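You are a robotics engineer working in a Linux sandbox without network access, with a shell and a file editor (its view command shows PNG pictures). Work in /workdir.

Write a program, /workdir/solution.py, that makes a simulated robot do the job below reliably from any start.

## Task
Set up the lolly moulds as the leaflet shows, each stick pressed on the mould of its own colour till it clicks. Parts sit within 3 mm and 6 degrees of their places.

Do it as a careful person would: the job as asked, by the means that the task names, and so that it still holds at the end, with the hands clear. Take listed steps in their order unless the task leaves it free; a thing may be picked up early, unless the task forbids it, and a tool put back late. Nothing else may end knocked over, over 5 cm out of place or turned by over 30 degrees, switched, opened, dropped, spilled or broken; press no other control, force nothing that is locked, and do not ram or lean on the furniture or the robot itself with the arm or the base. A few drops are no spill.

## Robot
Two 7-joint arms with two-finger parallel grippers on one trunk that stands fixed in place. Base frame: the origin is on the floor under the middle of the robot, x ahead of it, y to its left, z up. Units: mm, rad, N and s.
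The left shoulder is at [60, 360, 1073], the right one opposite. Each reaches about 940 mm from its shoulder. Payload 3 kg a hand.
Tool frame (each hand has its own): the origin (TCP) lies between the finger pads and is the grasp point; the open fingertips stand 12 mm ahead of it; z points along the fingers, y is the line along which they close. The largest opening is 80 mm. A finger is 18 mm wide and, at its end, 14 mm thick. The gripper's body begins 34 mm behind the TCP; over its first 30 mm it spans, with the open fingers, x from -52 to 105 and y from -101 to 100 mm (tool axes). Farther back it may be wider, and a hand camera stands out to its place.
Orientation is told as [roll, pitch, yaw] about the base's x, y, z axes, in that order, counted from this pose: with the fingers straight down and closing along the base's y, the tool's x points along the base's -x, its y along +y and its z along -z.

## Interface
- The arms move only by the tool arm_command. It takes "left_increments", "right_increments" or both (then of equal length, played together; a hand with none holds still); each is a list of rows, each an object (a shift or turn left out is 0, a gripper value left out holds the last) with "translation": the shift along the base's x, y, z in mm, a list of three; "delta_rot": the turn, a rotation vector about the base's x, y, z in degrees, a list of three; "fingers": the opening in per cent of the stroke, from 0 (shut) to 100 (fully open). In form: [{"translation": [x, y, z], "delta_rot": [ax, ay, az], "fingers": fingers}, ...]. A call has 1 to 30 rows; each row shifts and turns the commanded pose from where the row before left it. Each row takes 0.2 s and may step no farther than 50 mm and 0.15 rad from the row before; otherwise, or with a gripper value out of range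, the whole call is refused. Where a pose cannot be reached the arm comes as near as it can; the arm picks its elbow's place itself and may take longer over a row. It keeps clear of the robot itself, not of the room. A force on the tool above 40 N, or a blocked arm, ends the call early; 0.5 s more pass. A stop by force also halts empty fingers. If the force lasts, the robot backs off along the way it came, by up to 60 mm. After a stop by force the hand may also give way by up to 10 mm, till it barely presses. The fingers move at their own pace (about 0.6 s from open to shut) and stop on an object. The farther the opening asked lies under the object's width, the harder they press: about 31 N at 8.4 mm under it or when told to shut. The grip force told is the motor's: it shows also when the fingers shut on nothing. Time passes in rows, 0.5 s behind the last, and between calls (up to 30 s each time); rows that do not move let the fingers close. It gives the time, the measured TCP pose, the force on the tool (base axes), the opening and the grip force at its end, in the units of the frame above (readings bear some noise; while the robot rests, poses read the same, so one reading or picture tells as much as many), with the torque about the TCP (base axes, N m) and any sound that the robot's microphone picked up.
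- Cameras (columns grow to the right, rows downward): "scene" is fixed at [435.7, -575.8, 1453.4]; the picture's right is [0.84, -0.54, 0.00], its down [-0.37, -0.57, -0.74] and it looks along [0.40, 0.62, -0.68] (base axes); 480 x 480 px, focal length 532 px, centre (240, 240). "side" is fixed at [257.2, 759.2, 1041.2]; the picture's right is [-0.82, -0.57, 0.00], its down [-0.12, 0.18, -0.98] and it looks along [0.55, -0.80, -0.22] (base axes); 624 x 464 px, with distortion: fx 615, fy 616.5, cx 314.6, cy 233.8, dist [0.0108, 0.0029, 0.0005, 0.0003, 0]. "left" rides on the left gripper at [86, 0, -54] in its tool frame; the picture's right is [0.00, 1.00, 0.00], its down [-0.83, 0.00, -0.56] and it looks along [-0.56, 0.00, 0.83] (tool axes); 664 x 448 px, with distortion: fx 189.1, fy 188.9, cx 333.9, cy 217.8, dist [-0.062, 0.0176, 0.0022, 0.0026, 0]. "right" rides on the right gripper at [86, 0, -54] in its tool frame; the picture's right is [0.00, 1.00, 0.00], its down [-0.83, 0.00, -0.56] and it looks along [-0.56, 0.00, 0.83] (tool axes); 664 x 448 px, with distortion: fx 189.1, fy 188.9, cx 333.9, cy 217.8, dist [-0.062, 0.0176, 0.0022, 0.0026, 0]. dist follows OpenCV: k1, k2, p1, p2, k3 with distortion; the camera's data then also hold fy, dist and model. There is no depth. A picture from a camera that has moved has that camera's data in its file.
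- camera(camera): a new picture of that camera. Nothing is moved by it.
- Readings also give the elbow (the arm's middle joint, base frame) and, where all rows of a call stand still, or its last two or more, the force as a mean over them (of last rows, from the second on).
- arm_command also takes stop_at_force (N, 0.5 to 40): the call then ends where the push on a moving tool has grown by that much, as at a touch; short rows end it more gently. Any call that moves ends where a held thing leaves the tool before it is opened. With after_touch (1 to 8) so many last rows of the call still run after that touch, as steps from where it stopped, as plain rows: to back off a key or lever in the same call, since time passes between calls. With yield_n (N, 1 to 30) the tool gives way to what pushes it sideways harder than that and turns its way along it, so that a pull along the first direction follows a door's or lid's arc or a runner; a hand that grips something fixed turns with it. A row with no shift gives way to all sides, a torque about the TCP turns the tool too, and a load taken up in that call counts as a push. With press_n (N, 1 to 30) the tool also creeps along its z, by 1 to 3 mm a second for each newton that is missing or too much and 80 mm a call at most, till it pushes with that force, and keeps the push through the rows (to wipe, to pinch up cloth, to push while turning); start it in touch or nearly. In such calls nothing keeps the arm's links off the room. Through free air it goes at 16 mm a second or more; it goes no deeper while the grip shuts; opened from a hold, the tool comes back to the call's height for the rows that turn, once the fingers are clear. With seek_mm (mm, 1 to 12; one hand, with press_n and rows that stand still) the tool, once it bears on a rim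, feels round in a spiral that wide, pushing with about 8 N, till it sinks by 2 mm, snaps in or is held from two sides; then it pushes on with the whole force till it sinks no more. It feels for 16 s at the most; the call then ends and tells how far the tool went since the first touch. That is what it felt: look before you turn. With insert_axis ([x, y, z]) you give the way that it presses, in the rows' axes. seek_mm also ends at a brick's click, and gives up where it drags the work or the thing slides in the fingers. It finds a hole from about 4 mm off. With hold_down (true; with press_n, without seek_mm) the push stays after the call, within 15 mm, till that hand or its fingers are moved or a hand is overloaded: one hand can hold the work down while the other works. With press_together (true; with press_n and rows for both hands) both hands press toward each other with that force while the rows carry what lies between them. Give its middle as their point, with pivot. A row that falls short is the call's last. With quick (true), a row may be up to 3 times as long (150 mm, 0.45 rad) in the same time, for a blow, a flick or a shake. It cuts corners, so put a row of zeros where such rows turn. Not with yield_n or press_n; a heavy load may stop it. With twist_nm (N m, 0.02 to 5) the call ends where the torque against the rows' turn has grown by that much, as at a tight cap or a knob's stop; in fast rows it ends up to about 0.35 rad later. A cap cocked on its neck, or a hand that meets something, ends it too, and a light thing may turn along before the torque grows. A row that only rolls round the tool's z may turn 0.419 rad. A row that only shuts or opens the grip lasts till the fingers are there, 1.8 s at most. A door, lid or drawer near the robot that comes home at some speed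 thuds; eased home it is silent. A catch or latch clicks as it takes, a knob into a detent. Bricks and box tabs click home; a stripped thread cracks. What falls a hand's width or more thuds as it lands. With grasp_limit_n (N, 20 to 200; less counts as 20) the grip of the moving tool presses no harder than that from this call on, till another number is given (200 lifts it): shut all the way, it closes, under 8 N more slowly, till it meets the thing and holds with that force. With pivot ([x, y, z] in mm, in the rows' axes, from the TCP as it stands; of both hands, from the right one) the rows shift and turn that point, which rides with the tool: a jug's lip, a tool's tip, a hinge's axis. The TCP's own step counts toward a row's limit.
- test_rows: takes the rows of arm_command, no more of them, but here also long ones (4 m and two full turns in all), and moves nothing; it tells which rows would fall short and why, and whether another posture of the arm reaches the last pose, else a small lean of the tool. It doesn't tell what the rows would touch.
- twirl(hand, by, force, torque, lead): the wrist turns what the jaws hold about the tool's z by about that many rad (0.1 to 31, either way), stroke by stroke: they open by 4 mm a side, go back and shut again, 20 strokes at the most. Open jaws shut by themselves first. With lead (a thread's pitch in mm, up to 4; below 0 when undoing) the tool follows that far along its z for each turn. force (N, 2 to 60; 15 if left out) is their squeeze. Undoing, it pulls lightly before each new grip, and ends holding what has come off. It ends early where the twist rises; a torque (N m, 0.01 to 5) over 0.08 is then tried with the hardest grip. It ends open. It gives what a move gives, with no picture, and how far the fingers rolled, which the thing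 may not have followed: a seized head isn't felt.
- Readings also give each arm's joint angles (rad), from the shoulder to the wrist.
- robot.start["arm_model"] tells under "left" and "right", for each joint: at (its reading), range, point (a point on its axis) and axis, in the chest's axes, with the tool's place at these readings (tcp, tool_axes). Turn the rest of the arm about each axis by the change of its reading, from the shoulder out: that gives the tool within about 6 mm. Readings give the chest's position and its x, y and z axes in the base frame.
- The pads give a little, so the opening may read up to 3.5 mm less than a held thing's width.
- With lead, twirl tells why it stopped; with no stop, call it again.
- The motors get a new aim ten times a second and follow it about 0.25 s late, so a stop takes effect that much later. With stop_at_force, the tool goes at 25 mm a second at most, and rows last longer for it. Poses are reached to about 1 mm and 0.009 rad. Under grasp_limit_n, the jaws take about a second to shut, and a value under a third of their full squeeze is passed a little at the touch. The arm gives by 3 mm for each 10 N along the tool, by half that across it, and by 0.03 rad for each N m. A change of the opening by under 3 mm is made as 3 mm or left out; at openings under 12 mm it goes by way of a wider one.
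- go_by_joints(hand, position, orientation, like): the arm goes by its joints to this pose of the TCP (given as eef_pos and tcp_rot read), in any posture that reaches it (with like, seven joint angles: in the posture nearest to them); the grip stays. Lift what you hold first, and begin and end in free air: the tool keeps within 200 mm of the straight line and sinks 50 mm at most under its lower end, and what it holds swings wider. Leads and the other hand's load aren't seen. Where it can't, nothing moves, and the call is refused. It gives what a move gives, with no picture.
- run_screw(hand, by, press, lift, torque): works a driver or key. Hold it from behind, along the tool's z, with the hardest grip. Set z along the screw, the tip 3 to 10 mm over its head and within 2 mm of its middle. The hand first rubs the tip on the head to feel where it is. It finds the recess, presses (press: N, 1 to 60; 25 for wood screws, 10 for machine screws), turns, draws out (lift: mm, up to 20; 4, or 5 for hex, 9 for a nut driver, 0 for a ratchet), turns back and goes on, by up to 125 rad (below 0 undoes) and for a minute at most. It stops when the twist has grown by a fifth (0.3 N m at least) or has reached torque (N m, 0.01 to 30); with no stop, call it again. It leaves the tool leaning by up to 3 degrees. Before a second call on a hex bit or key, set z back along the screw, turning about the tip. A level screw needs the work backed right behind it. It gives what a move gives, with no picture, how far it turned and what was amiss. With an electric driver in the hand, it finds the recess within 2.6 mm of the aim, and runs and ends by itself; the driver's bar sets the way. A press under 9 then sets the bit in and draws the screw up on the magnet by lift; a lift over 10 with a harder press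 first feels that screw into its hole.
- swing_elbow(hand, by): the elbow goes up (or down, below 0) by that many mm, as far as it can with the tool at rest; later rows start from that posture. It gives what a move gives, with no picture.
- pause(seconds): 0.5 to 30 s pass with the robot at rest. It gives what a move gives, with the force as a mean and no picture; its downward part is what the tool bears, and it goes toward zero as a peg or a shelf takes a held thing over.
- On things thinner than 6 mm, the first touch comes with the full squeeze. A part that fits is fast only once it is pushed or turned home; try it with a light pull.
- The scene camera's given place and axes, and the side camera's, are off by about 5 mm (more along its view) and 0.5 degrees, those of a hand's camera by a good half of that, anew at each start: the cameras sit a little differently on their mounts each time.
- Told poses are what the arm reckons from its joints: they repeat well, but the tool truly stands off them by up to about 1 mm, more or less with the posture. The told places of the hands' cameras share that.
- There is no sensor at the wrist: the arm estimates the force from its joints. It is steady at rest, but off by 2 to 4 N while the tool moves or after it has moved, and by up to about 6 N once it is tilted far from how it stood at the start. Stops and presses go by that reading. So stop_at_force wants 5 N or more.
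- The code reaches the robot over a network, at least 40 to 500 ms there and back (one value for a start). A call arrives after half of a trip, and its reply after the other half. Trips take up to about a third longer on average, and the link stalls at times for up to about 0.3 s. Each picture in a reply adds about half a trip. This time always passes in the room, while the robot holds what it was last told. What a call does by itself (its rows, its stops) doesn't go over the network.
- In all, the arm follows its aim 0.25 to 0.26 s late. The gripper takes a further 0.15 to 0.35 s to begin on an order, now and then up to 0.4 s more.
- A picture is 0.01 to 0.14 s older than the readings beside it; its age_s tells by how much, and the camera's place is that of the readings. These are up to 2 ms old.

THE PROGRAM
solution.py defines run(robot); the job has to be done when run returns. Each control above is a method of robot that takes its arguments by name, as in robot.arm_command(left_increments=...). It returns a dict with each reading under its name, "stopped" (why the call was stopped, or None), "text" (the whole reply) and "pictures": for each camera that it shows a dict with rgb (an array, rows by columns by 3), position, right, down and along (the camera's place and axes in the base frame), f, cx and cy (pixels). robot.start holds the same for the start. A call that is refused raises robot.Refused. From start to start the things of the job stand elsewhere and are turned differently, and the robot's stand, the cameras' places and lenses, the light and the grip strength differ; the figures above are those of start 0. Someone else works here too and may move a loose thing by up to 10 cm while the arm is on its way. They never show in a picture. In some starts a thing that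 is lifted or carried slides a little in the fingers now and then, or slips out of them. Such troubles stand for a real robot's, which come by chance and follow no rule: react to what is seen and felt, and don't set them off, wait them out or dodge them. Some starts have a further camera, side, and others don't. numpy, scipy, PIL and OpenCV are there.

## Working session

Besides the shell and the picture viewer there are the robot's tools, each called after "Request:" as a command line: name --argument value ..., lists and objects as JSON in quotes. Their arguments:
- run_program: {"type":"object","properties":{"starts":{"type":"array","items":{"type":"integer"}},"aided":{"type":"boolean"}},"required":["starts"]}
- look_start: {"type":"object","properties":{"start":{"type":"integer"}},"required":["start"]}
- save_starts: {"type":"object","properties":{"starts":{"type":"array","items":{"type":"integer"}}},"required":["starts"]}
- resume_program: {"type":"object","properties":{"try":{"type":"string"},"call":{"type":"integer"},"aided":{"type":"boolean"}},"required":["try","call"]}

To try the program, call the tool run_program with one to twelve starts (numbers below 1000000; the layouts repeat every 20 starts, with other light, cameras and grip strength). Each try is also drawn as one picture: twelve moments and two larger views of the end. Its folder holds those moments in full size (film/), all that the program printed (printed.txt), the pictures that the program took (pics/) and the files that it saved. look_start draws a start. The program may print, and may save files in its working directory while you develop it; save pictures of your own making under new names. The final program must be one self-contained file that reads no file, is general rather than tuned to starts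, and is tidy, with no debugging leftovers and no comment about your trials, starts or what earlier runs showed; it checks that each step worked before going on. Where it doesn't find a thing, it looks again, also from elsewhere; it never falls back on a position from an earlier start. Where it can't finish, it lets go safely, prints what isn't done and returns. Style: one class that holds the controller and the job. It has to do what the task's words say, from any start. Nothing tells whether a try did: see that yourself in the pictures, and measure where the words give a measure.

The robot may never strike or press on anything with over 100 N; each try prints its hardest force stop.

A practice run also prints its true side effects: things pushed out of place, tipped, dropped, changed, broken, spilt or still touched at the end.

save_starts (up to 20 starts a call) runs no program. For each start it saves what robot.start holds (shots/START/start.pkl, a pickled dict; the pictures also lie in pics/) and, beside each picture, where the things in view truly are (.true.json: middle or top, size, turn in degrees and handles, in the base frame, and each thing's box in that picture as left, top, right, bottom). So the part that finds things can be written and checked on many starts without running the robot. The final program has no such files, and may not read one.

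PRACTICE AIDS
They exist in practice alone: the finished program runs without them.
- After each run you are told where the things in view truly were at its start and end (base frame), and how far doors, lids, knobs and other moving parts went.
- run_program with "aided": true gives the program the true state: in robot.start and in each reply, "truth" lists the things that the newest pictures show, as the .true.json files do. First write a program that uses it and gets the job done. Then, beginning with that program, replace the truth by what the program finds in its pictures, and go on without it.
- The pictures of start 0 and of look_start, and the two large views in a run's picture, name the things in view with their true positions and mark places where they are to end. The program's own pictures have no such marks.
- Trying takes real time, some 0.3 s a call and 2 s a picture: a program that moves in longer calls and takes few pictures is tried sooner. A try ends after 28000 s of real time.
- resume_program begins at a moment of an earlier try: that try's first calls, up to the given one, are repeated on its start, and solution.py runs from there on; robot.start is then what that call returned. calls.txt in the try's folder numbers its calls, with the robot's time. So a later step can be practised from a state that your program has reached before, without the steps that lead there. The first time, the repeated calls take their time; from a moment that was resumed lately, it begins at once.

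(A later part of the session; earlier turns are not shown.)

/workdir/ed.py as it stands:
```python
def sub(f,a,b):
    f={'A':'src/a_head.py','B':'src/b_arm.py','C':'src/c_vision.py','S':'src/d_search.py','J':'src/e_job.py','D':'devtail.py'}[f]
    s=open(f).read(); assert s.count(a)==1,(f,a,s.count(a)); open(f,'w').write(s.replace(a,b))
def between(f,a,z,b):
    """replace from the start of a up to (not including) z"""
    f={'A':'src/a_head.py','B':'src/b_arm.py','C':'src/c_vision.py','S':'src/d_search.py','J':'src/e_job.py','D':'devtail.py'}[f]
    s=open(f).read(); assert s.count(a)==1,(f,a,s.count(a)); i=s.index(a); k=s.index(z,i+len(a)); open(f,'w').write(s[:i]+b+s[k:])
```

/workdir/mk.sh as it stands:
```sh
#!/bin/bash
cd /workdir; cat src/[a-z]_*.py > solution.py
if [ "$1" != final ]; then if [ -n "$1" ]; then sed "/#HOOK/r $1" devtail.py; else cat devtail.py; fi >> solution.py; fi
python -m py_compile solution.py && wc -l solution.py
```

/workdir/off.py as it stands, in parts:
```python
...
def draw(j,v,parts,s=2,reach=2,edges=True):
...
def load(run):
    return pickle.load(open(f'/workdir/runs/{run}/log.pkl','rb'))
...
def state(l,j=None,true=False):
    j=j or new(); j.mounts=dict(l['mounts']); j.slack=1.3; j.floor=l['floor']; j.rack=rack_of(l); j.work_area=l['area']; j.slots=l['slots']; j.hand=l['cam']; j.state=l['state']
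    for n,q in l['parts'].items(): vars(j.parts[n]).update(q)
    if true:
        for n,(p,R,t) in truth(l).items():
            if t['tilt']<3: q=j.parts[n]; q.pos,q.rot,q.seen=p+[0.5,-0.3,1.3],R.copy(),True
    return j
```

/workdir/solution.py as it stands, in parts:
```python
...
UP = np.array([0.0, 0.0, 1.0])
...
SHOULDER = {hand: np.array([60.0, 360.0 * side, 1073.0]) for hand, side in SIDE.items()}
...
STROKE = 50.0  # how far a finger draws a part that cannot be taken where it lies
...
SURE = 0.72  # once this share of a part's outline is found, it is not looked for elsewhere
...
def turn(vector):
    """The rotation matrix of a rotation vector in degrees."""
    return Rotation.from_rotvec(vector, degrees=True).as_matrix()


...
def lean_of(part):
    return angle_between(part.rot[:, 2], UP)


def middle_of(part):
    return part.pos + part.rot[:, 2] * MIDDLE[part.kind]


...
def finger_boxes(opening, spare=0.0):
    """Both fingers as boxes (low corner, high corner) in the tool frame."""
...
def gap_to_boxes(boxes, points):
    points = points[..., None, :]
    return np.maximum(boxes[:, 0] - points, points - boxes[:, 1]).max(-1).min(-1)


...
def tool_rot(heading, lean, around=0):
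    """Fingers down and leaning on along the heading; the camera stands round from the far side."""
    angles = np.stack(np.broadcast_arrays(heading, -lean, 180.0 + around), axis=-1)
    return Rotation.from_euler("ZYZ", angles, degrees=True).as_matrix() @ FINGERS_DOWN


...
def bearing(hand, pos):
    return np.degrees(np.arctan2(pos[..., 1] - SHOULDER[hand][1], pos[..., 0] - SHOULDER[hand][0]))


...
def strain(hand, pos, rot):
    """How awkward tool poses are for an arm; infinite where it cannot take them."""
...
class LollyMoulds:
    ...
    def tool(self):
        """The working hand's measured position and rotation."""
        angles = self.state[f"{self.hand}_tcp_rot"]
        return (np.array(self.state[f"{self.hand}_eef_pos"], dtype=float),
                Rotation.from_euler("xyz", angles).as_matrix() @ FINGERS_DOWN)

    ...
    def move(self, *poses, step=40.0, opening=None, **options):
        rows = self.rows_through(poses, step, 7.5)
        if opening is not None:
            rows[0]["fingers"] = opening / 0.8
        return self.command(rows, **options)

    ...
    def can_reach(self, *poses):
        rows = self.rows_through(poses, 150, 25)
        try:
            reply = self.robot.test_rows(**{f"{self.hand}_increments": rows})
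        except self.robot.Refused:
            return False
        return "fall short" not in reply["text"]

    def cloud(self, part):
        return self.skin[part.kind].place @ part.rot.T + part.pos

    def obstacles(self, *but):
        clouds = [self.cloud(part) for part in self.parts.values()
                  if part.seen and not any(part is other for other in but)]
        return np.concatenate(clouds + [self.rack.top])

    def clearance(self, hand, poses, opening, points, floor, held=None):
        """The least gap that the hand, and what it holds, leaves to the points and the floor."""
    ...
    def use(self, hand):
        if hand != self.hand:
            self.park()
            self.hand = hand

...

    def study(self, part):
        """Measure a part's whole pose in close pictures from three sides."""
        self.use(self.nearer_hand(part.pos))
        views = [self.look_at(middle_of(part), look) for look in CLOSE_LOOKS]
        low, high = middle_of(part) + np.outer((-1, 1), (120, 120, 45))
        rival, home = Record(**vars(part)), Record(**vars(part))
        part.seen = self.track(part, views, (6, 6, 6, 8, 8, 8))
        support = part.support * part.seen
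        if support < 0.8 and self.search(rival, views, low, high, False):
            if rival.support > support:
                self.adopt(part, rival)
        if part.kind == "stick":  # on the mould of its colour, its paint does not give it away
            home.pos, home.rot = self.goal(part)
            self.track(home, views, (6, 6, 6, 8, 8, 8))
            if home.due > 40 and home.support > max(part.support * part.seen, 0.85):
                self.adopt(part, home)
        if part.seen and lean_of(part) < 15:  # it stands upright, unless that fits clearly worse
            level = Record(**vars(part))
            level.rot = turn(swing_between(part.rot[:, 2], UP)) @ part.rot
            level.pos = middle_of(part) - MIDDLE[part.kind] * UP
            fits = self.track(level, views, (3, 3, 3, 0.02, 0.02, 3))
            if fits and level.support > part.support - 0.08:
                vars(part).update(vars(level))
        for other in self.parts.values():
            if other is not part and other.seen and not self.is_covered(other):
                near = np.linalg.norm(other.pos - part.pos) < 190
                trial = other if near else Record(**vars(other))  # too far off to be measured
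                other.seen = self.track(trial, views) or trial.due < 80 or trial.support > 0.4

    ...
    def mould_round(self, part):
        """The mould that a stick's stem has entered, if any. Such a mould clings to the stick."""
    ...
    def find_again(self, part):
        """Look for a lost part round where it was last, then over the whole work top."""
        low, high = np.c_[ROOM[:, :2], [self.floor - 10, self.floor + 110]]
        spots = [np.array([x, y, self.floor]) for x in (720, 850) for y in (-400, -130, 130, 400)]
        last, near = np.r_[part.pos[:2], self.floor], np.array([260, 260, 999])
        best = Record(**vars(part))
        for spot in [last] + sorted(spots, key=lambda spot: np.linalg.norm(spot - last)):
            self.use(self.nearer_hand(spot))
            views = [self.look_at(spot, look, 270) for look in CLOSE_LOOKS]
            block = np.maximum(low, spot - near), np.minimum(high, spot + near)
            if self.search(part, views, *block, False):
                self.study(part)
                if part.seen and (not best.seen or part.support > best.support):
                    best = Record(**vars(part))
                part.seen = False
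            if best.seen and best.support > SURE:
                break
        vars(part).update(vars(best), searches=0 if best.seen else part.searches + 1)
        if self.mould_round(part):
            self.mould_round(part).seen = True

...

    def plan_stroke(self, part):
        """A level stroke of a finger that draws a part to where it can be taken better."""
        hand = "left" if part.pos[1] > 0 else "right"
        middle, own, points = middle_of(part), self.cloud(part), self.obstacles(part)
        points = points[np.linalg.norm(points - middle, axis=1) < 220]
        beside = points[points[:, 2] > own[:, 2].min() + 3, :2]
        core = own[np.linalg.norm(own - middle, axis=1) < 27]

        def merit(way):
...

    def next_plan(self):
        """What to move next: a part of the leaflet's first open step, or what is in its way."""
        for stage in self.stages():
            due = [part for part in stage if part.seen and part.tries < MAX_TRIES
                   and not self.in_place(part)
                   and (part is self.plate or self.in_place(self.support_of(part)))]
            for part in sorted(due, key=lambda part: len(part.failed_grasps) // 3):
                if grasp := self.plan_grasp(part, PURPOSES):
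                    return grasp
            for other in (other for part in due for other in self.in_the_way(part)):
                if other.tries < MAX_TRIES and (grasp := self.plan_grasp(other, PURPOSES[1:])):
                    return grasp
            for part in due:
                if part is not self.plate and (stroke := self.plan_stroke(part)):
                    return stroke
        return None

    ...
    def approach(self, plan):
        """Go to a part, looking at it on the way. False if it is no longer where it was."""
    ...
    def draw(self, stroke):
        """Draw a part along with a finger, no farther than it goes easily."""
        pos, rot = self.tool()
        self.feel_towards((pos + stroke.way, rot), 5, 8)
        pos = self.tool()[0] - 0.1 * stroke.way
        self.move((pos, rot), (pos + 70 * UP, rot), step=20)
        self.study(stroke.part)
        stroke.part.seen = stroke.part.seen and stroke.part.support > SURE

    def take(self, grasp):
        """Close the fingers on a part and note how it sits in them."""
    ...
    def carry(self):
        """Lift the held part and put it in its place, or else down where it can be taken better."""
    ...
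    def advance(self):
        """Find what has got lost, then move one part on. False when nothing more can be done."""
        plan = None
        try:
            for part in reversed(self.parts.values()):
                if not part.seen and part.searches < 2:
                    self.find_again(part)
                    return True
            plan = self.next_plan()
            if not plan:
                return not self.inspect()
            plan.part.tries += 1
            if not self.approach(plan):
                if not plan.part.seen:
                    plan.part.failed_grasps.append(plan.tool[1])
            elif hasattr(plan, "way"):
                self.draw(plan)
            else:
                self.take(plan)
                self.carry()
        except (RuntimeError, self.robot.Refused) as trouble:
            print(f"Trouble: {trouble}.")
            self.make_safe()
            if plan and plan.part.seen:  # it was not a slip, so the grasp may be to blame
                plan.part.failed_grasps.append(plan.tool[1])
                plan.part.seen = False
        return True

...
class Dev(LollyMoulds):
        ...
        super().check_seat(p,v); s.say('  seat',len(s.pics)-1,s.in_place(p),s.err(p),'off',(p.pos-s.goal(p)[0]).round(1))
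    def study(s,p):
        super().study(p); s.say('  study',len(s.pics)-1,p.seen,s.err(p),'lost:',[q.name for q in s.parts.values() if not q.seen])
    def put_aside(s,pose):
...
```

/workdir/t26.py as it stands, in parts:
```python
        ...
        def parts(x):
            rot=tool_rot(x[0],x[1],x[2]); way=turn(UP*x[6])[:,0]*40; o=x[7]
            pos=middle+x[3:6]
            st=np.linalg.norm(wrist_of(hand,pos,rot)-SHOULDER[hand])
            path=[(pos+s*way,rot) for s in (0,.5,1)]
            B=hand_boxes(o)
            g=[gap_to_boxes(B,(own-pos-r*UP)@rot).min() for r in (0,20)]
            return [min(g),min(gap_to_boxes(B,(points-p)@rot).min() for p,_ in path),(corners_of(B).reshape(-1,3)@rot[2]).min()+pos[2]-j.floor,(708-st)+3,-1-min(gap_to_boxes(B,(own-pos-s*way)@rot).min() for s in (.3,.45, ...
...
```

```bash
cd /workdir && python - <<'E'
from ed import *
between('J','    def plan_stroke(self, part):','    def next_plan(self):','''    def ways_out(self, part, hand):
        """A few short level ways, the best first, that bring a part nearer and into the open."""
        points = self.obstacles(part)
        beside = points[points[:, 2] > self.cloud(part)[:, 2].min() + 3, :2]

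        def merit(way):
            track = middle_of(part)[:2] + np.outer((0.3, 0.6, 1), way[:2])
            room = np.linalg.norm(beside[:, None] - track, axis=2).min(0, initial=40)
            outside = -min(cv2.pointPolygonTest(self.work_area, tuple(track[-1]), True), 0)
            return 3 * room.mean() - 3 * outside - np.linalg.norm(track[-1] - SHOULDER[hand][:2])

        ways = STROKE * turn(np.outer(np.arange(0, 360, 10), UP))[:, :, 0]
        return sorted(ways, key=merit, reverse=True)[:4]

    def plan_stroke(self, part):
        """A level stroke of a finger that draws a part to where it can be taken better."""
        hand = "left" if part.pos[1] > 0 else "right"
        middle, own, points = middle_of(part), self.cloud(part), self.obstacles(part)
        points = points[np.linalg.norm(points - middle, axis=1) < 220]
        core = own[np.linalg.norm(own - middle, axis=1) < 27]

        def tool_of(x):  # heading, lean, roll, the shift from the part's middle and the opening
            return middle + x[3:6], tool_rot(bearing(hand, middle) + x[0], x[1], x[2])

        def lack(x, way):
            """Below 0 if the finger gets well behind the part and nothing else is touched."""
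            pos, rot = tool_of(x)
            if np.isinf(strain(hand, pos, rot)):
                return 100
            path = [(pos + shift, rot) for shift in (0, way / 3, way / 1.5, way, 15 * UP, 35 * UP)]
            passed = (core - pos - np.outer((0.2, 0.35, 0.5), way)[:, None]) @ rot
            return max(3 - self.clearance(hand, path, x[6], points, self.floor),
                       3 - self.clearance(hand, path[::4], x[6], own, self.floor),
                       4 + gap_to_boxes(finger_boxes(x[6]), passed).min())

        limits = [(-90, 90), (0, 55), (0, 360), (-50, 50), (-50, 50), (-15, 40), (4, 78)]
        for way in self.ways_out(part, hand):
            best = differential_evolution(lack, limits, (way,), maxiter=80, popsize=8, polish=False,
                                          seed=self.rng)
            if best.fun < 0:
                self.use(hand)
                pos, rot = tool_of(best.x)
                if self.can_reach((pos + 75 * UP, rot), (pos, rot), (pos + way, rot)):
                    return Record(part=part, hand=hand, tool=(pos, rot), opening=best.x[6],
                                  away=UP, way=way)
        return None

''')
sub('J','''            if not self.approach(plan):
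                if not plan.part.seen:
                    plan.part.failed_grasps.append(plan.tool[1])
            elif hasattr(plan, "way"):
                self.draw(plan)
            else:
                self.take(plan)
                self.carry()
''','''            arrived = self.approach(plan)
            if arrived and hasattr(plan, "way"):
                self.draw(plan)
            elif arrived:
                self.take(plan)
                self.carry()
            elif not plan.part.seen:
                plan.part.failed_grasps.append(plan.tool[1])
''')
sub('J','''        pos = self.tool()[0] - 0.1 * stroke.way
        self.move((pos, rot), (pos + 70 * UP, rot), step=20)
        self.study(stroke.part)
        stroke.part.seen = stroke.part.seen and stroke.part.support > SURE
''','''        pos = self.tool()[0] - 0.1 * stroke.way
        self.move((pos, rot), (pos + 70 * UP, rot), step=20)
        self.study(stroke.part, SURE)
''')
sub('J','''        self.study(part)
        part.seen = part.seen and part.support > SURE
''','''        self.study(part, SURE)
''')
sub('S','''    def study(self, part):
        """Measure a part's whole pose in close pictures from three sides."""
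''','''    def study(self, part, least_support=0):
        """Measure a part's whole pose in close pictures from three sides."""
''')
sub('S','''                vars(part).update(vars(level))
''','''                vars(part).update(vars(level))
        part.seen = part.seen and part.support > least_support
''')
sub('D','''    def study(s,p):
        super().study(p);''','''    def study(s,p,*a):
        super().study(p,*a);''')
E
cat > t25.py <<'E'
from off import *
for run,i,name in (('023_start11',135,'orange stick'),('023_start11',163,'orange stick'),('023_start11',179,'orange stick'),('022_start13',36,'purple mould')):
    L=load(run); j=state(L[i]); q=j.parts[name]; q.failed_grasps=[]; j.use=lambda h:None; j.can_reach=lambda *a:True
    t=time.time(); g=j.plan_stroke(q); print(run,i,q.pos.round(),q.rot[:,2].round(2),g and (g.hand,round(g.opening),g.way.round(),g.tool[0].round()),round(time.time()-t,1),flush=True)
E
python t25.py; ./mk.sh final; awk 'length>100' solution.py; python -m pyflakes solution.py 2>&1 | head
```

```text
023_start11 135 [ 869. -115.  752.] [ 0.88 -0.2  -0.44] ('right', 29, array([-50.,   0.,   0.]), array([ 887., -108.,  780.])) 23.0
023_start11 163 [ 840. -108.  750.] [ 0.87 -0.24  0.42] ('right', 35, array([-50.,   0.,   0.]), array([838., -94., 764.])) 13.8
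023_start11 179 [ 870. -122.  751.] [ 0.89 -0.15 -0.44] ('right', 25, array([-47.,  17.,   0.]), array([ 911., -156.,  776.])) 6.1
022_start13 36 [1002.   57.  734.] [-1.   -0.03  0.08] None 0.1
1535 solution.py
python3.13: No module named pyflakes
```

```bash
cd /workdir && python - <<'E'
from ed import *
sub('J','''        hand = "left" if part.pos[1] > 0 else "right"
        middle, own''','''        in_hole = self.mould_round(part) or (lean_of(part) < 20 and part.pos[2] > self.floor + 4)
        if in_hole or part is self.plate:
            return None
        hand = "left" if part.pos[1] > 0 else "right"
        middle, own''')
sub('J','if part is not self.plate and (stroke := self.plan_stroke(part)):','if stroke := self.plan_stroke(part):')
E
./mk.sh final; awk 'length>100' solution.py; cp solution.py v/final_024.py; rm -rf v/src_024; cp -r src v/src_024
```

```text
1538 solution.py
```

Request:
run_program --starts '[3000,3003,3004,3011,3012,3013,3016,3017,3018,3019]'

```text
start 3000: the program ran to its end; ended at 525 s after 368 calls; force stops 0; side effects: none; picture: runs/024_start3000/film.png
truly, at the start (base frame, mm): holed lolly plate middle [685.0, 313.0, 744.0], turned -90.0 degrees; red lolly mould middle [867.0, 363.0, 763.0], turned -90.0 degrees; yellow lolly mould middle [867.0, 223.0, 763.0], turned -90.0 degrees; green lolly mould middle [797.0, 363.0, 763.0], turned -90.0 degrees; blue lolly mould middle [867.0, 293.0, 763.0], turned -90.0 degrees; orange lolly mould middle [797.0, 293.0, 763.0], turned -90.0 degrees; purple lolly mould middle [797.0, 223.0, 763.0], turned -90.0 degrees; red lolly stick middle [796.0, -247.0, 775.0], turned -90.0 degrees; yellow lolly stick middle [714.0, -319.0, 775.0], turned -90.0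 degrees; green lolly stick middle [796.0, -319.0, 775.0], turned -90.0 degrees; blue lolly stick middle [714.0, -175.0, 775.0], turned -90.0 degrees; orange lolly stick middle [796.0, -175.0, 775.0], turned -90.0 degrees; purple lolly stick middle [714.0, -247.0, 775.0], turned -90.0 degrees; lolly stand middle [777.0, 33.0, 755.0], turned -90.0 degrees; lolly board middle [755.0, 43.0, 750.0], turned -90.0 degrees
truly, at the end (base frame, mm): holed lolly plate middle [784.0, 33.0, 780.0], turned -90.0 degrees; red lolly mould middle [749.0, 95.0, 771.0], turned -132.0 degrees; yellow lolly mould middle [748.0, 32.0, 771.0], turned -107.0 degrees; green lolly mould middle [748.0, -31.0, 771.0], turned -96.0 degrees; blue lolly mould middle [821.0, 96.0, 771.0], turned -89.0 degrees; orange lolly mould middle [820.0, 33.0, 771.0], turned -153.0 degrees; purple lolly mould middle [821.0, -30.0, 771.0], turned -151.0 degrees; red lolly stick middle [749.0, 95.0, 799.0], turned -53.0 degrees; yellow lolly stick middle [748.0, 32.0, 799.0], turned -63.0 degrees; green lolly stick middle [748.0, -31.0, 800.0], turned -67.0 degrees; blue lolly stick middle [821.0, 96.0, 799.0], turned -76.0 degrees; orange lolly stick middle [820.0, 33.0, 800.0], turned -78.0 degrees; purple lolly stick middle [821.0, -30.0, 799.0], turned -83.0 degrees
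Done: the plate, six moulds and six sticks are in place.

start 3003: the program ran to its end; ended at 544 s after 366 calls; force stops 0; side effects: none; picture: runs/024_start3003/film.png
truly, at the start (base frame, mm): holed lolly plate middle [685.0, 313.0, 744.0], turned -90.0 degrees; red lolly mould middle [867.0, 363.0, 763.0], turned -90.0 degrees; yellow lolly mould middle [867.0, 223.0, 763.0], turned -90.0 degrees; green lolly mould middle [797.0, 363.0, 763.0], turned -90.0 degrees; blue lolly mould middle [867.0, 293.0, 763.0], turned -90.0 degrees; orange lolly mould middle [797.0, 293.0, 763.0], turned -90.0 degrees; purple lolly mould middle [797.0, 223.0, 763.0], turned -90.0 degrees; red lolly stick middle [796.0, -247.0, 775.0], turned -90.0 degrees; yellow lolly stick middle [714.0, -319.0, 775.0], turned -90.0 degrees; green lolly stick middle [796.0, -319.0, 775.0], turned -90.0 degrees; blue lolly stick middle [714.0, -175.0, 775.0], turned -90.0 degrees; orange lolly stick middle [796.0, -175.0, 775.0], turned -90.0 degrees; purple lolly stick middle [714.0, -247.0, 775.0], turned -90.0 degrees; lolly board middle [755.0, 43.0, 750.0], turned -90.0 degrees; lolly stand middle [777.0, 33.0, 755.0], turned -90.0 degrees
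truly, at the end (base frame, mm): holed lolly plate middle [784.0, 33.0, 780.0], turned -90.0 degrees; red lolly mould middle [747.0, 96.0, 771.0], turned -132.0 degrees; yellow lolly mould middle [747.0, 33.0, 771.0], turned -107.0 degrees; green lolly mould middle [747.0, -31.0, 771.0], turned -95.0 degrees; blue lolly mould middle [820.0, 96.0, 771.0], turned -83.0 degrees; orange lolly mould middle [821.0, 33.0, 771.0], turned -165.0 degrees; purple lolly mould middle [821.0, -30.0, 771.0], turned -158.0 degrees; red lolly stick middle [747.0, 96.0, 800.0], turned -60.0 degrees; yellow lolly stick middle [747.0, 33.0, 800.0], turned -61.0 degrees; green lolly stick middle [747.0, -31.0, 800.0], turned -63.0 degrees; blue lolly stick middle [820.0, 96.0, 800.0], turned -62.0 degrees; orange lolly stick middle [821.0, 33.0, 800.0], turned -76.0 degrees; purple lolly stick middle [821.0, -30.0, 801.0], turned -67.0 degrees
Done: the plate, six moulds and six sticks are in place.

start 3004: the program ran to its end; ended at 538 s after 387 calls; force stops 0; side effects: none; picture: runs/024_start3004/film.png
truly, at the start (base frame, mm): holed lolly plate middle [685.0, 313.0, 744.0], turned -90.0 degrees; red lolly mould middle [867.0, 363.0, 763.0], turned -90.0 degrees; yellow lolly mould middle [867.0, 223.0, 763.0], turned -90.0 degrees; green lolly mould middle [797.0, 363.0, 763.0], turned -90.0 degrees; blue lolly mould middle [867.0, 293.0, 763.0], turned -90.0 degrees; orange lolly mould middle [797.0, 293.0, 763.0], turned -90.0 degrees; purple lolly mould middle [797.0, 223.0, 763.0], turned -90.0 degrees; red lolly stick middle [796.0, -247.0, 775.0], turned -90.0 degrees; yellow lolly stick middle [714.0, -319.0, 775.0], turned -90.0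 degrees; green lolly stick middle [796.0, -319.0, 775.0], turned -90.0 degrees; blue lolly stick middle [714.0, -175.0, 775.0], turned -90.0 degrees; orange lolly stick middle [796.0, -175.0, 775.0], turned -90.0 degrees; purple lolly stick middle [714.0, -247.0, 775.0], turned -90.0 degrees; fridge door middle [463.0, 894.0, 933.0], turned to 0.0 degrees (shut 0.0, open 120.0); lolly board middle [755.0, 43.0, 750.0], turned -90.0 degrees; lolly stand middle [777.0, 33.0, 755.0], turned -90.0 degrees
truly, at the end (base frame, mm): holed lolly plate middle [786.0, 33.0, 780.0], turned -90.0 degrees; red lolly mould middle [751.0, 97.0, 771.0], turned -129.0 degrees; yellow lolly mould middle [751.0, 33.0, 771.0], turned -113.0 degrees; green lolly mould middle [750.0, -30.0, 771.0], turned -89.0 degrees; blue lolly mould middle [822.0, 96.0, 771.0], turned -87.0 degrees; orange lolly mould middle [822.0, 32.0, 771.0], turned -157.0 degrees; purple lolly mould middle [821.0, -30.0, 771.0], turned -159.0 degrees; red lolly stick middle [751.0, 97.0, 800.0], turned -85.0 degrees; yellow lolly stick middle [751.0, 33.0, 800.0], turned -66.0 degrees; green lolly stick middle [750.0, -30.0, 800.0], turned -67.0 degrees; blue lolly stick middle [822.0, 96.0, 799.0], turned -76.0 degrees; orange lolly stick middle [822.0, 32.0, 800.0], turned -76.0 degrees; purple lolly stick middle [821.0, -30.0, 800.0], turned -57.0 degrees
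truly, parts that move: fridge door turns from 0 (shut) to 120 (open) degrees: 0 at the start, 0 to 0 on the way, 0 at the end
Done: the plate, six moulds and six sticks are in place.

start 3011: the program ran to its end; ended at 656 s after 412 calls; force stops 0; side effects: none; picture: runs/024_start3011/film.png
truly, at the start (base frame, mm): holed lolly plate middle [685.0, 313.0, 744.0], turned -90.0 degrees; red lolly mould middle [867.0, 363.0, 763.0], turned -90.0 degrees; yellow lolly mould middle [867.0, 223.0, 763.0], turned -90.0 degrees; green lolly mould middle [797.0, 363.0, 763.0], turned -90.0 degrees; blue lolly mould middle [867.0, 293.0, 763.0], turned -90.0 degrees; orange lolly mould middle [797.0, 293.0, 763.0], turned -90.0 degrees; purple lolly mould middle [797.0, 223.0, 763.0], turned -90.0 degrees; red lolly stick middle [796.0, -247.0, 775.0], turned -90.0 degrees; yellow lolly stick middle [714.0, -319.0, 775.0], turned -90.0 degrees; green lolly stick middle [796.0, -319.0, 775.0], turned -90.0 degrees; blue lolly stick middle [714.0, -175.0, 775.0], turned -90.0 degrees; orange lolly stick middle [796.0, -175.0, 775.0], turned -90.0 degrees; purple lolly stick middle [714.0, -247.0, 775.0], turned -90.0 degrees; lolly board middle [755.0, 43.0, 750.0], turned -90.0 degrees; lolly stand middle [777.0, 33.0, 755.0], turned -90.0 degrees
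truly, at the end (base frame, mm): holed lolly plate middle [785.0, 33.0, 780.0], turned -90.0 degrees; red lolly mould middle [750.0, 97.0, 771.0], turned -129.0 degrees; yellow lolly mould middle [749.0, 33.0, 771.0], turned -115.0 degrees; green lolly mould middle [748.0, -29.0, 771.0], turned -91.0 degrees; blue lolly mould middle [821.0, 96.0, 771.0], turned -91.0 degrees; orange lolly mould middle [821.0, 33.0, 771.0], turned -150.0 degrees; purple lolly mould middle [820.0, -30.0, 771.0], turned -156.0 degrees; red lolly stick middle [749.0, 97.0, 800.0], turned -71.0 degrees; yellow lolly stick middle [749.0, 33.0, 800.0], turned -60.0 degrees; green lolly stick middle [748.0, -29.0, 800.0], turned -82.0 degrees; blue lolly stick middle [821.0, 96.0, 800.0], turned -62.0 degrees; orange lolly stick middle [821.0, 33.0, 800.0], turned -79.0 degrees; purple lolly stick middle [820.0, -30.0, 800.0], turned -79.0 degrees
Done: the plate, six moulds and six sticks are in place.

start 3012: the program ran to its end; ended at 521 s after 397 calls; force stops 0; side effects: none; picture: runs/024_start3012/film.png
truly, at the start (base frame, mm): holed lolly plate middle [685.0, 313.0, 744.0], turned -90.0 degrees; red lolly mould middle [867.0, 363.0, 763.0], turned -90.0 degrees; yellow lolly mould middle [867.0, 223.0, 763.0], turned -90.0 degrees; green lolly mould middle [797.0, 363.0, 763.0], turned -90.0 degrees; blue lolly mould middle [867.0, 293.0, 763.0], turned -90.0 degrees; orange lolly mould middle [797.0, 293.0, 763.0], turned -90.0 degrees; purple lolly mould middle [797.0, 223.0, 763.0], turned -90.0 degrees; red lolly stick middle [796.0, -247.0, 775.0], turned -90.0 degrees; yellow lolly stick middle [714.0, -319.0, 775.0], turned -90.0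 degrees; green lolly stick middle [796.0, -319.0, 775.0], turned -90.0 degrees; blue lolly stick middle [714.0, -175.0, 775.0], turned -90.0 degrees; orange lolly stick middle [796.0, -175.0, 775.0], turned -90.0 degrees; purple lolly stick middle [714.0, -247.0, 775.0], turned -90.0 degrees; lolly board middle [755.0, 43.0, 750.0], turned -90.0 degrees; lolly stand middle [777.0, 33.0, 755.0], turned -90.0 degrees
truly, at the end (base frame, mm): holed lolly plate middle [785.0, 32.0, 780.0], turned -90.0 degrees; red lolly mould middle [750.0, 95.0, 771.0], turned -128.0 degrees; yellow lolly mould middle [748.0, 32.0, 771.0], turned -106.0 degrees; green lolly mould middle [749.0, -31.0, 771.0], turned -89.0 degrees; blue lolly mould middle [821.0, 95.0, 771.0], turned -85.0 degrees; orange lolly mould middle [822.0, 33.0, 771.0], turned -154.0 degrees; purple lolly mould middle [822.0, -30.0, 771.0], turned -154.0 degrees; red lolly stick middle [750.0, 95.0, 799.0], turned -47.0 degrees; yellow lolly stick middle [748.0, 32.0, 800.0], turned -62.0 degrees; green lolly stick middle [749.0, -31.0, 800.0], turned -64.0 degrees; blue lolly stick middle [821.0, 95.0, 800.0], turned -76.0 degrees; orange lolly stick middle [822.0, 33.0, 800.0], turned -77.0 degrees; purple lolly stick middle [822.0, -30.0, 800.0], turned -78.0 degrees
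Trouble: the purple stick left the fingers.
Done: the plate, six moulds and six sticks are in place.

start 3013: the program ran to its end; ended at 525 s after 380 calls; force stops 0; side effects: none; picture: runs/024_start3013/film.png
truly, at the start (base frame, mm): holed lolly plate middle [685.0, 313.0, 744.0], turned -90.0 degrees; red lolly mould middle [867.0, 363.0, 763.0], turned -90.0 degrees; yellow lolly mould middle [867.0, 223.0, 763.0], turned -90.0 degrees; green lolly mould middle [797.0, 363.0, 763.0], turned -90.0 degrees; blue lolly mould middle [867.0, 293.0, 763.0], turned -90.0 degrees; orange lolly mould middle [797.0, 293.0, 763.0], turned -90.0 degrees; purple lolly mould middle [797.0, 223.0, 763.0], turned -90.0 degrees; red lolly stick middle [796.0, -247.0, 775.0], turned -90.0 degrees; yellow lolly stick middle [714.0, -319.0, 775.0], turned -90.0 degrees; green lolly stick middle [796.0, -319.0, 775.0], turned -90.0 degrees; blue lolly stick middle [714.0, -175.0, 775.0], turned -90.0 degrees; orange lolly stick middle [796.0, -175.0, 775.0], turned -90.0 degrees; purple lolly stick middle [714.0, -247.0, 775.0], turned -90.0 degrees; fridge door middle [463.0, 894.0, 933.0], turned to 0.0 degrees (shut 0.0, open 120.0); lolly board middle [755.0, 43.0, 750.0], turned -90.0 degrees; lolly stand middle [777.0, 33.0, 755.0], turned -90.0 degrees
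truly, at the end (base frame, mm): holed lolly plate middle [784.0, 33.0, 780.0], turned -90.0 degrees; red lolly mould middle [749.0, 96.0, 771.0], turned -139.0 degrees; yellow lolly mould middle [748.0, 34.0, 771.0], turned -113.0 degrees; green lolly mould middle [749.0, -30.0, 771.0], turned -98.0 degrees; blue lolly mould middle [821.0, 96.0, 771.0], turned -88.0 degrees; orange lolly mould middle [821.0, 34.0, 771.0], turned -157.0 degrees; purple lolly mould middle [820.0, -30.0, 771.0], turned -151.0 degrees; red lolly stick middle [749.0, 96.0, 800.0], turned -79.0 degrees; yellow lolly stick middle [748.0, 34.0, 800.0], turned -60.0 degrees; green lolly stick middle [749.0, -30.0, 800.0], turned -64.0 degrees; blue lolly stick middle [821.0, 96.0, 799.0], turned -74.0 degrees; orange lolly stick middle [821.0, 34.0, 800.0], turned -78.0 degrees; purple lolly stick middle [820.0, -30.0, 800.0], turned -65.0 degrees
truly, parts that move: fridge door turns from 0 (shut) to 120 (open) degrees: 0 at the start, 0 to 0 on the way, 0 at the end
Done: the plate, six moulds and six sticks are in place.

start 3016: the program ran to its end; ended at 559 s after 394 calls; force stops 0; side effects: none; picture: runs/024_start3016/film.png
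truly, at the start (base frame, mm): holed lolly plate middle [685.0, 313.0, 744.0], turned -90.0 degrees; red lolly mould middle [867.0, 363.0, 763.0], turned -90.0 degrees; yellow lolly mould middle [867.0, 223.0, 763.0], turned -90.0 degrees; green lolly mould middle [797.0, 363.0, 763.0], turned -90.0 degrees; blue lolly mould middle [867.0, 293.0, 763.0], turned -90.0 degrees; orange lolly mould middle [797.0, 293.0, 763.0], turned -90.0 degrees; purple lolly mould middle [797.0, 223.0, 763.0], turned -90.0 degrees; red lolly stick middle [796.0, -247.0, 775.0], turned -90.0 degrees; yellow lolly stick middle [714.0, -319.0, 775.0], turned -90.0 degrees; green lolly stick middle [796.0, -319.0, 775.0], turned -90.0 degrees; blue lolly stick middle [714.0, -175.0, 775.0], turned -90.0 degrees; orange lolly stick middle [796.0, -175.0, 775.0], turned -90.0 degrees; purple lolly stick middle [714.0, -247.0, 775.0], turned -90.0 degrees; lolly board middle [755.0, 43.0, 750.0], turned -90.0 degrees; lolly stand middle [777.0, 33.0, 755.0], turned -90.0 degrees
truly, at the end (base frame, mm): holed lolly plate middle [785.0, 33.0, 780.0], turned -90.0 degrees; red lolly mould middle [749.0, 95.0, 771.0], turned -131.0 degrees; yellow lolly mould middle [750.0, 32.0, 771.0], turned -113.0 degrees; green lolly mould middle [749.0, -30.0, 771.0], turned -97.0 degrees; blue lolly mould middle [821.0, 96.0, 771.0], turned -83.0 degrees; orange lolly mould middle [821.0, 33.0, 771.0], turned -153.0 degrees; purple lolly mould middle [822.0, -30.0, 771.0], turned -152.0 degrees; red lolly stick middle [749.0, 95.0, 800.0], turned -77.0 degrees; yellow lolly stick middle [750.0, 32.0, 800.0], turned -66.0 degrees; green lolly stick middle [749.0, -30.0, 799.0], turned -89.0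 degrees; blue lolly stick middle [821.0, 96.0, 799.0], turned -76.0 degrees; orange lolly stick middle [821.0, 33.0, 800.0], turned -64.0 degrees; purple lolly stick middle [822.0, -30.0, 799.0], turned -66.0 degrees
Trouble: the red stick left the fingers.
Done: the plate, six moulds and six sticks are in place.

start 3017: the program ran to its end; ended at 505 s after 374 calls; force stops 0; side effects: none; picture: runs/024_start3017/film.png
truly, at the start (base frame, mm): holed lolly plate middle [685.0, 313.0, 744.0], turned -90.0 degrees; red lolly mould middle [867.0, 363.0, 763.0], turned -90.0 degrees; yellow lolly mould middle [867.0, 223.0, 763.0], turned -90.0 degrees; green lolly mould middle [797.0, 363.0, 763.0], turned -90.0 degrees; blue lolly mould middle [867.0, 293.0, 763.0], turned -90.0 degrees; orange lolly mould middle [797.0, 293.0, 763.0], turned -90.0 degrees; purple lolly mould middle [797.0, 223.0, 763.0], turned -90.0 degrees; red lolly stick middle [796.0, -247.0, 775.0], turned -90.0 degrees; yellow lolly stick middle [714.0, -319.0, 775.0], turned -90.0 degrees; green lolly stick middle [796.0, -319.0, 775.0], turned -90.0 degrees; blue lolly stick middle [714.0, -175.0, 775.0], turned -90.0 degrees; orange lolly stick middle [796.0, -175.0, 775.0], turned -90.0 degrees; purple lolly stick middle [714.0, -247.0, 775.0], turned -90.0 degrees; fridge door middle [463.0, 894.0, 933.0], turned to 0.0 degrees (shut 0.0, open 120.0); lolly board middle [755.0, 43.0, 750.0], turned -90.0 degrees; lolly stand middle [777.0, 33.0, 755.0], turned -90.0 degrees
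truly, at the end (base frame, mm): holed lolly plate middle [785.0, 34.0, 780.0], turned -90.0 degrees; red lolly mould middle [748.0, 96.0, 771.0], turned -137.0 degrees; yellow lolly mould middle [749.0, 34.0, 771.0], turned -111.0 degrees; green lolly mould middle [748.0, -30.0, 771.0], turned -93.0 degrees; blue lolly mould middle [821.0, 97.0, 771.0], turned -85.0 degrees; orange lolly mould middle [821.0, 33.0, 771.0], turned -155.0 degrees; purple lolly mould middle [822.0, -29.0, 771.0], turned -160.0 degrees; red lolly stick middle [748.0, 96.0, 800.0], turned -70.0 degrees; yellow lolly stick middle [749.0, 34.0, 800.0], turned -60.0 degrees; green lolly stick middle [748.0, -30.0, 800.0], turned -83.0 degrees; blue lolly stick middle [821.0, 97.0, 800.0], turned -75.0 degrees; orange lolly stick middle [821.0, 33.0, 800.0], turned -79.0 degrees; purple lolly stick middle [822.0, -29.0, 800.0], turned -79.0 degrees
truly, parts that move: fridge door turns from 0 (shut) to 120 (open) degrees: 0 at the start, 0 to 0 on the way, 0 at the end
Done: the plate, six moulds and six sticks are in place.

start 3018: the program ran to its end; ended at 517 s after 367 calls; force stops 0; side effects: none; picture: runs/024_start3018/film.png
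truly, at the start (base frame, mm): holed lolly plate middle [685.0, 313.0, 744.0], turned -90.0 degrees; red lolly mould middle [867.0, 363.0, 763.0], turned -90.0 degrees; yellow lolly mould middle [867.0, 223.0, 763.0], turned -90.0 degrees; green lolly mould middle [797.0, 363.0, 763.0], turned -90.0 degrees; blue lolly mould middle [867.0, 293.0, 763.0], turned -90.0 degrees; orange lolly mould middle [797.0, 293.0, 763.0], turned -90.0 degrees; purple lolly mould middle [797.0, 223.0, 763.0], turned -90.0 degrees; red lolly stick middle [796.0, -247.0, 775.0], turned -90.0 degrees; yellow lolly stick middle [714.0, -319.0, 775.0], turned -90.0 degrees; green lolly stick middle [796.0, -319.0, 775.0], turned -90.0 degrees; blue lolly stick middle [714.0, -175.0, 775.0], turned -90.0 degrees; orange lolly stick middle [796.0, -175.0, 775.0], turned -90.0 degrees; purple lolly stick middle [714.0, -247.0, 775.0], turned -90.0 degrees; lolly board middle [755.0, 43.0, 750.0], turned -90.0 degrees
truly, at the end (base frame, mm): holed lolly plate middle [785.0, 33.0, 780.0], turned -90.0 degrees; red lolly mould middle [748.0, 96.0, 771.0], turned -135.0 degrees; yellow lolly mould middle [749.0, 33.0, 771.0], turned -111.0 degrees; green lolly mould middle [749.0, -31.0, 771.0], turned -99.0 degrees; blue lolly mould middle [822.0, 96.0, 771.0], turned -86.0 degrees; orange lolly mould middle [820.0, 34.0, 771.0], turned -158.0 degrees; purple lolly mould middle [822.0, -29.0, 771.0], turned -153.0 degrees; red lolly stick middle [748.0, 96.0, 800.0], turned -65.0 degrees; yellow lolly stick middle [749.0, 33.0, 800.0], turned -65.0 degrees; green lolly stick middle [749.0, -31.0, 799.0], turned -68.0 degrees; blue lolly stick middle [822.0, 96.0, 800.0], turned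 -74.0 degrees; orange lolly stick middle [820.0, 34.0, 799.0], turned -78.0 degrees; purple lolly stick middle [822.0, -29.0, 800.0], turned -72.0 degrees
Done: the plate, six moulds and six sticks are in place.

start 3019: the program ran to its end; ended at 469 s after 366 calls; force stops 0; side effects: none; picture: runs/024_start3019/film.png
truly, at the start (base frame, mm): holed lolly plate middle [685.0, 313.0, 744.0], turned -90.0 degrees; red lolly mould middle [867.0, 363.0, 763.0], turned -90.0 degrees; yellow lolly mould middle [867.0, 223.0, 763.0], turned -90.0 degrees; green lolly mould middle [797.0, 363.0, 763.0], turned -90.0 degrees; blue lolly mould middle [867.0, 293.0, 763.0], turned -90.0 degrees; orange lolly mould middle [797.0, 293.0, 763.0], turned -90.0 degrees; purple lolly mould middle [797.0, 223.0, 763.0], turned -90.0 degrees; red lolly stick middle [796.0, -247.0, 775.0], turned -90.0 degrees; yellow lolly stick middle [714.0, -319.0, 775.0], turned -90.0 degrees; green lolly stick middle [796.0, -319.0, 775.0], turned -90.0 degrees; blue lolly stick middle [714.0, -175.0, 775.0], turned -90.0 degrees; orange lolly stick middle [796.0, -175.0, 775.0], turned -90.0 degrees; purple lolly stick middle [714.0, -247.0, 775.0], turned -90.0 degrees; lolly stand middle [777.0, 33.0, 755.0], turned -90.0 degrees; lolly board middle [755.0, 43.0, 750.0], turned -90.0 degrees
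truly, at the end (base frame, mm): holed lolly plate middle [785.0, 33.0, 780.0], turned -90.0 degrees; red lolly mould middle [749.0, 96.0, 771.0], turned -133.0 degrees; yellow lolly mould middle [748.0, 33.0, 771.0], turned -109.0 degrees; green lolly mould middle [749.0, -31.0, 771.0], turned -99.0 degrees; blue lolly mould middle [821.0, 95.0, 771.0], turned -87.0 degrees; orange lolly mould middle [821.0, 34.0, 771.0], turned -155.0 degrees; purple lolly mould middle [821.0, -30.0, 771.0], turned -152.0 degrees; red lolly stick middle [749.0, 96.0, 800.0], turned -65.0 degrees; yellow lolly stick middle [748.0, 33.0, 799.0], turned -62.0 degrees; green lolly stick middle [749.0, -31.0, 800.0], turned -67.0 degrees; blue lolly stick middle [822.0, 95.0, 800.0], turned -78.0 degrees; orange lolly stick middle [821.0, 34.0, 800.0], turned -75.0 degrees; purple lolly stick middle [821.0, -30.0, 799.0], turned -72.0 degrees
Done: the plate, six moulds and six sticks are in place.
```

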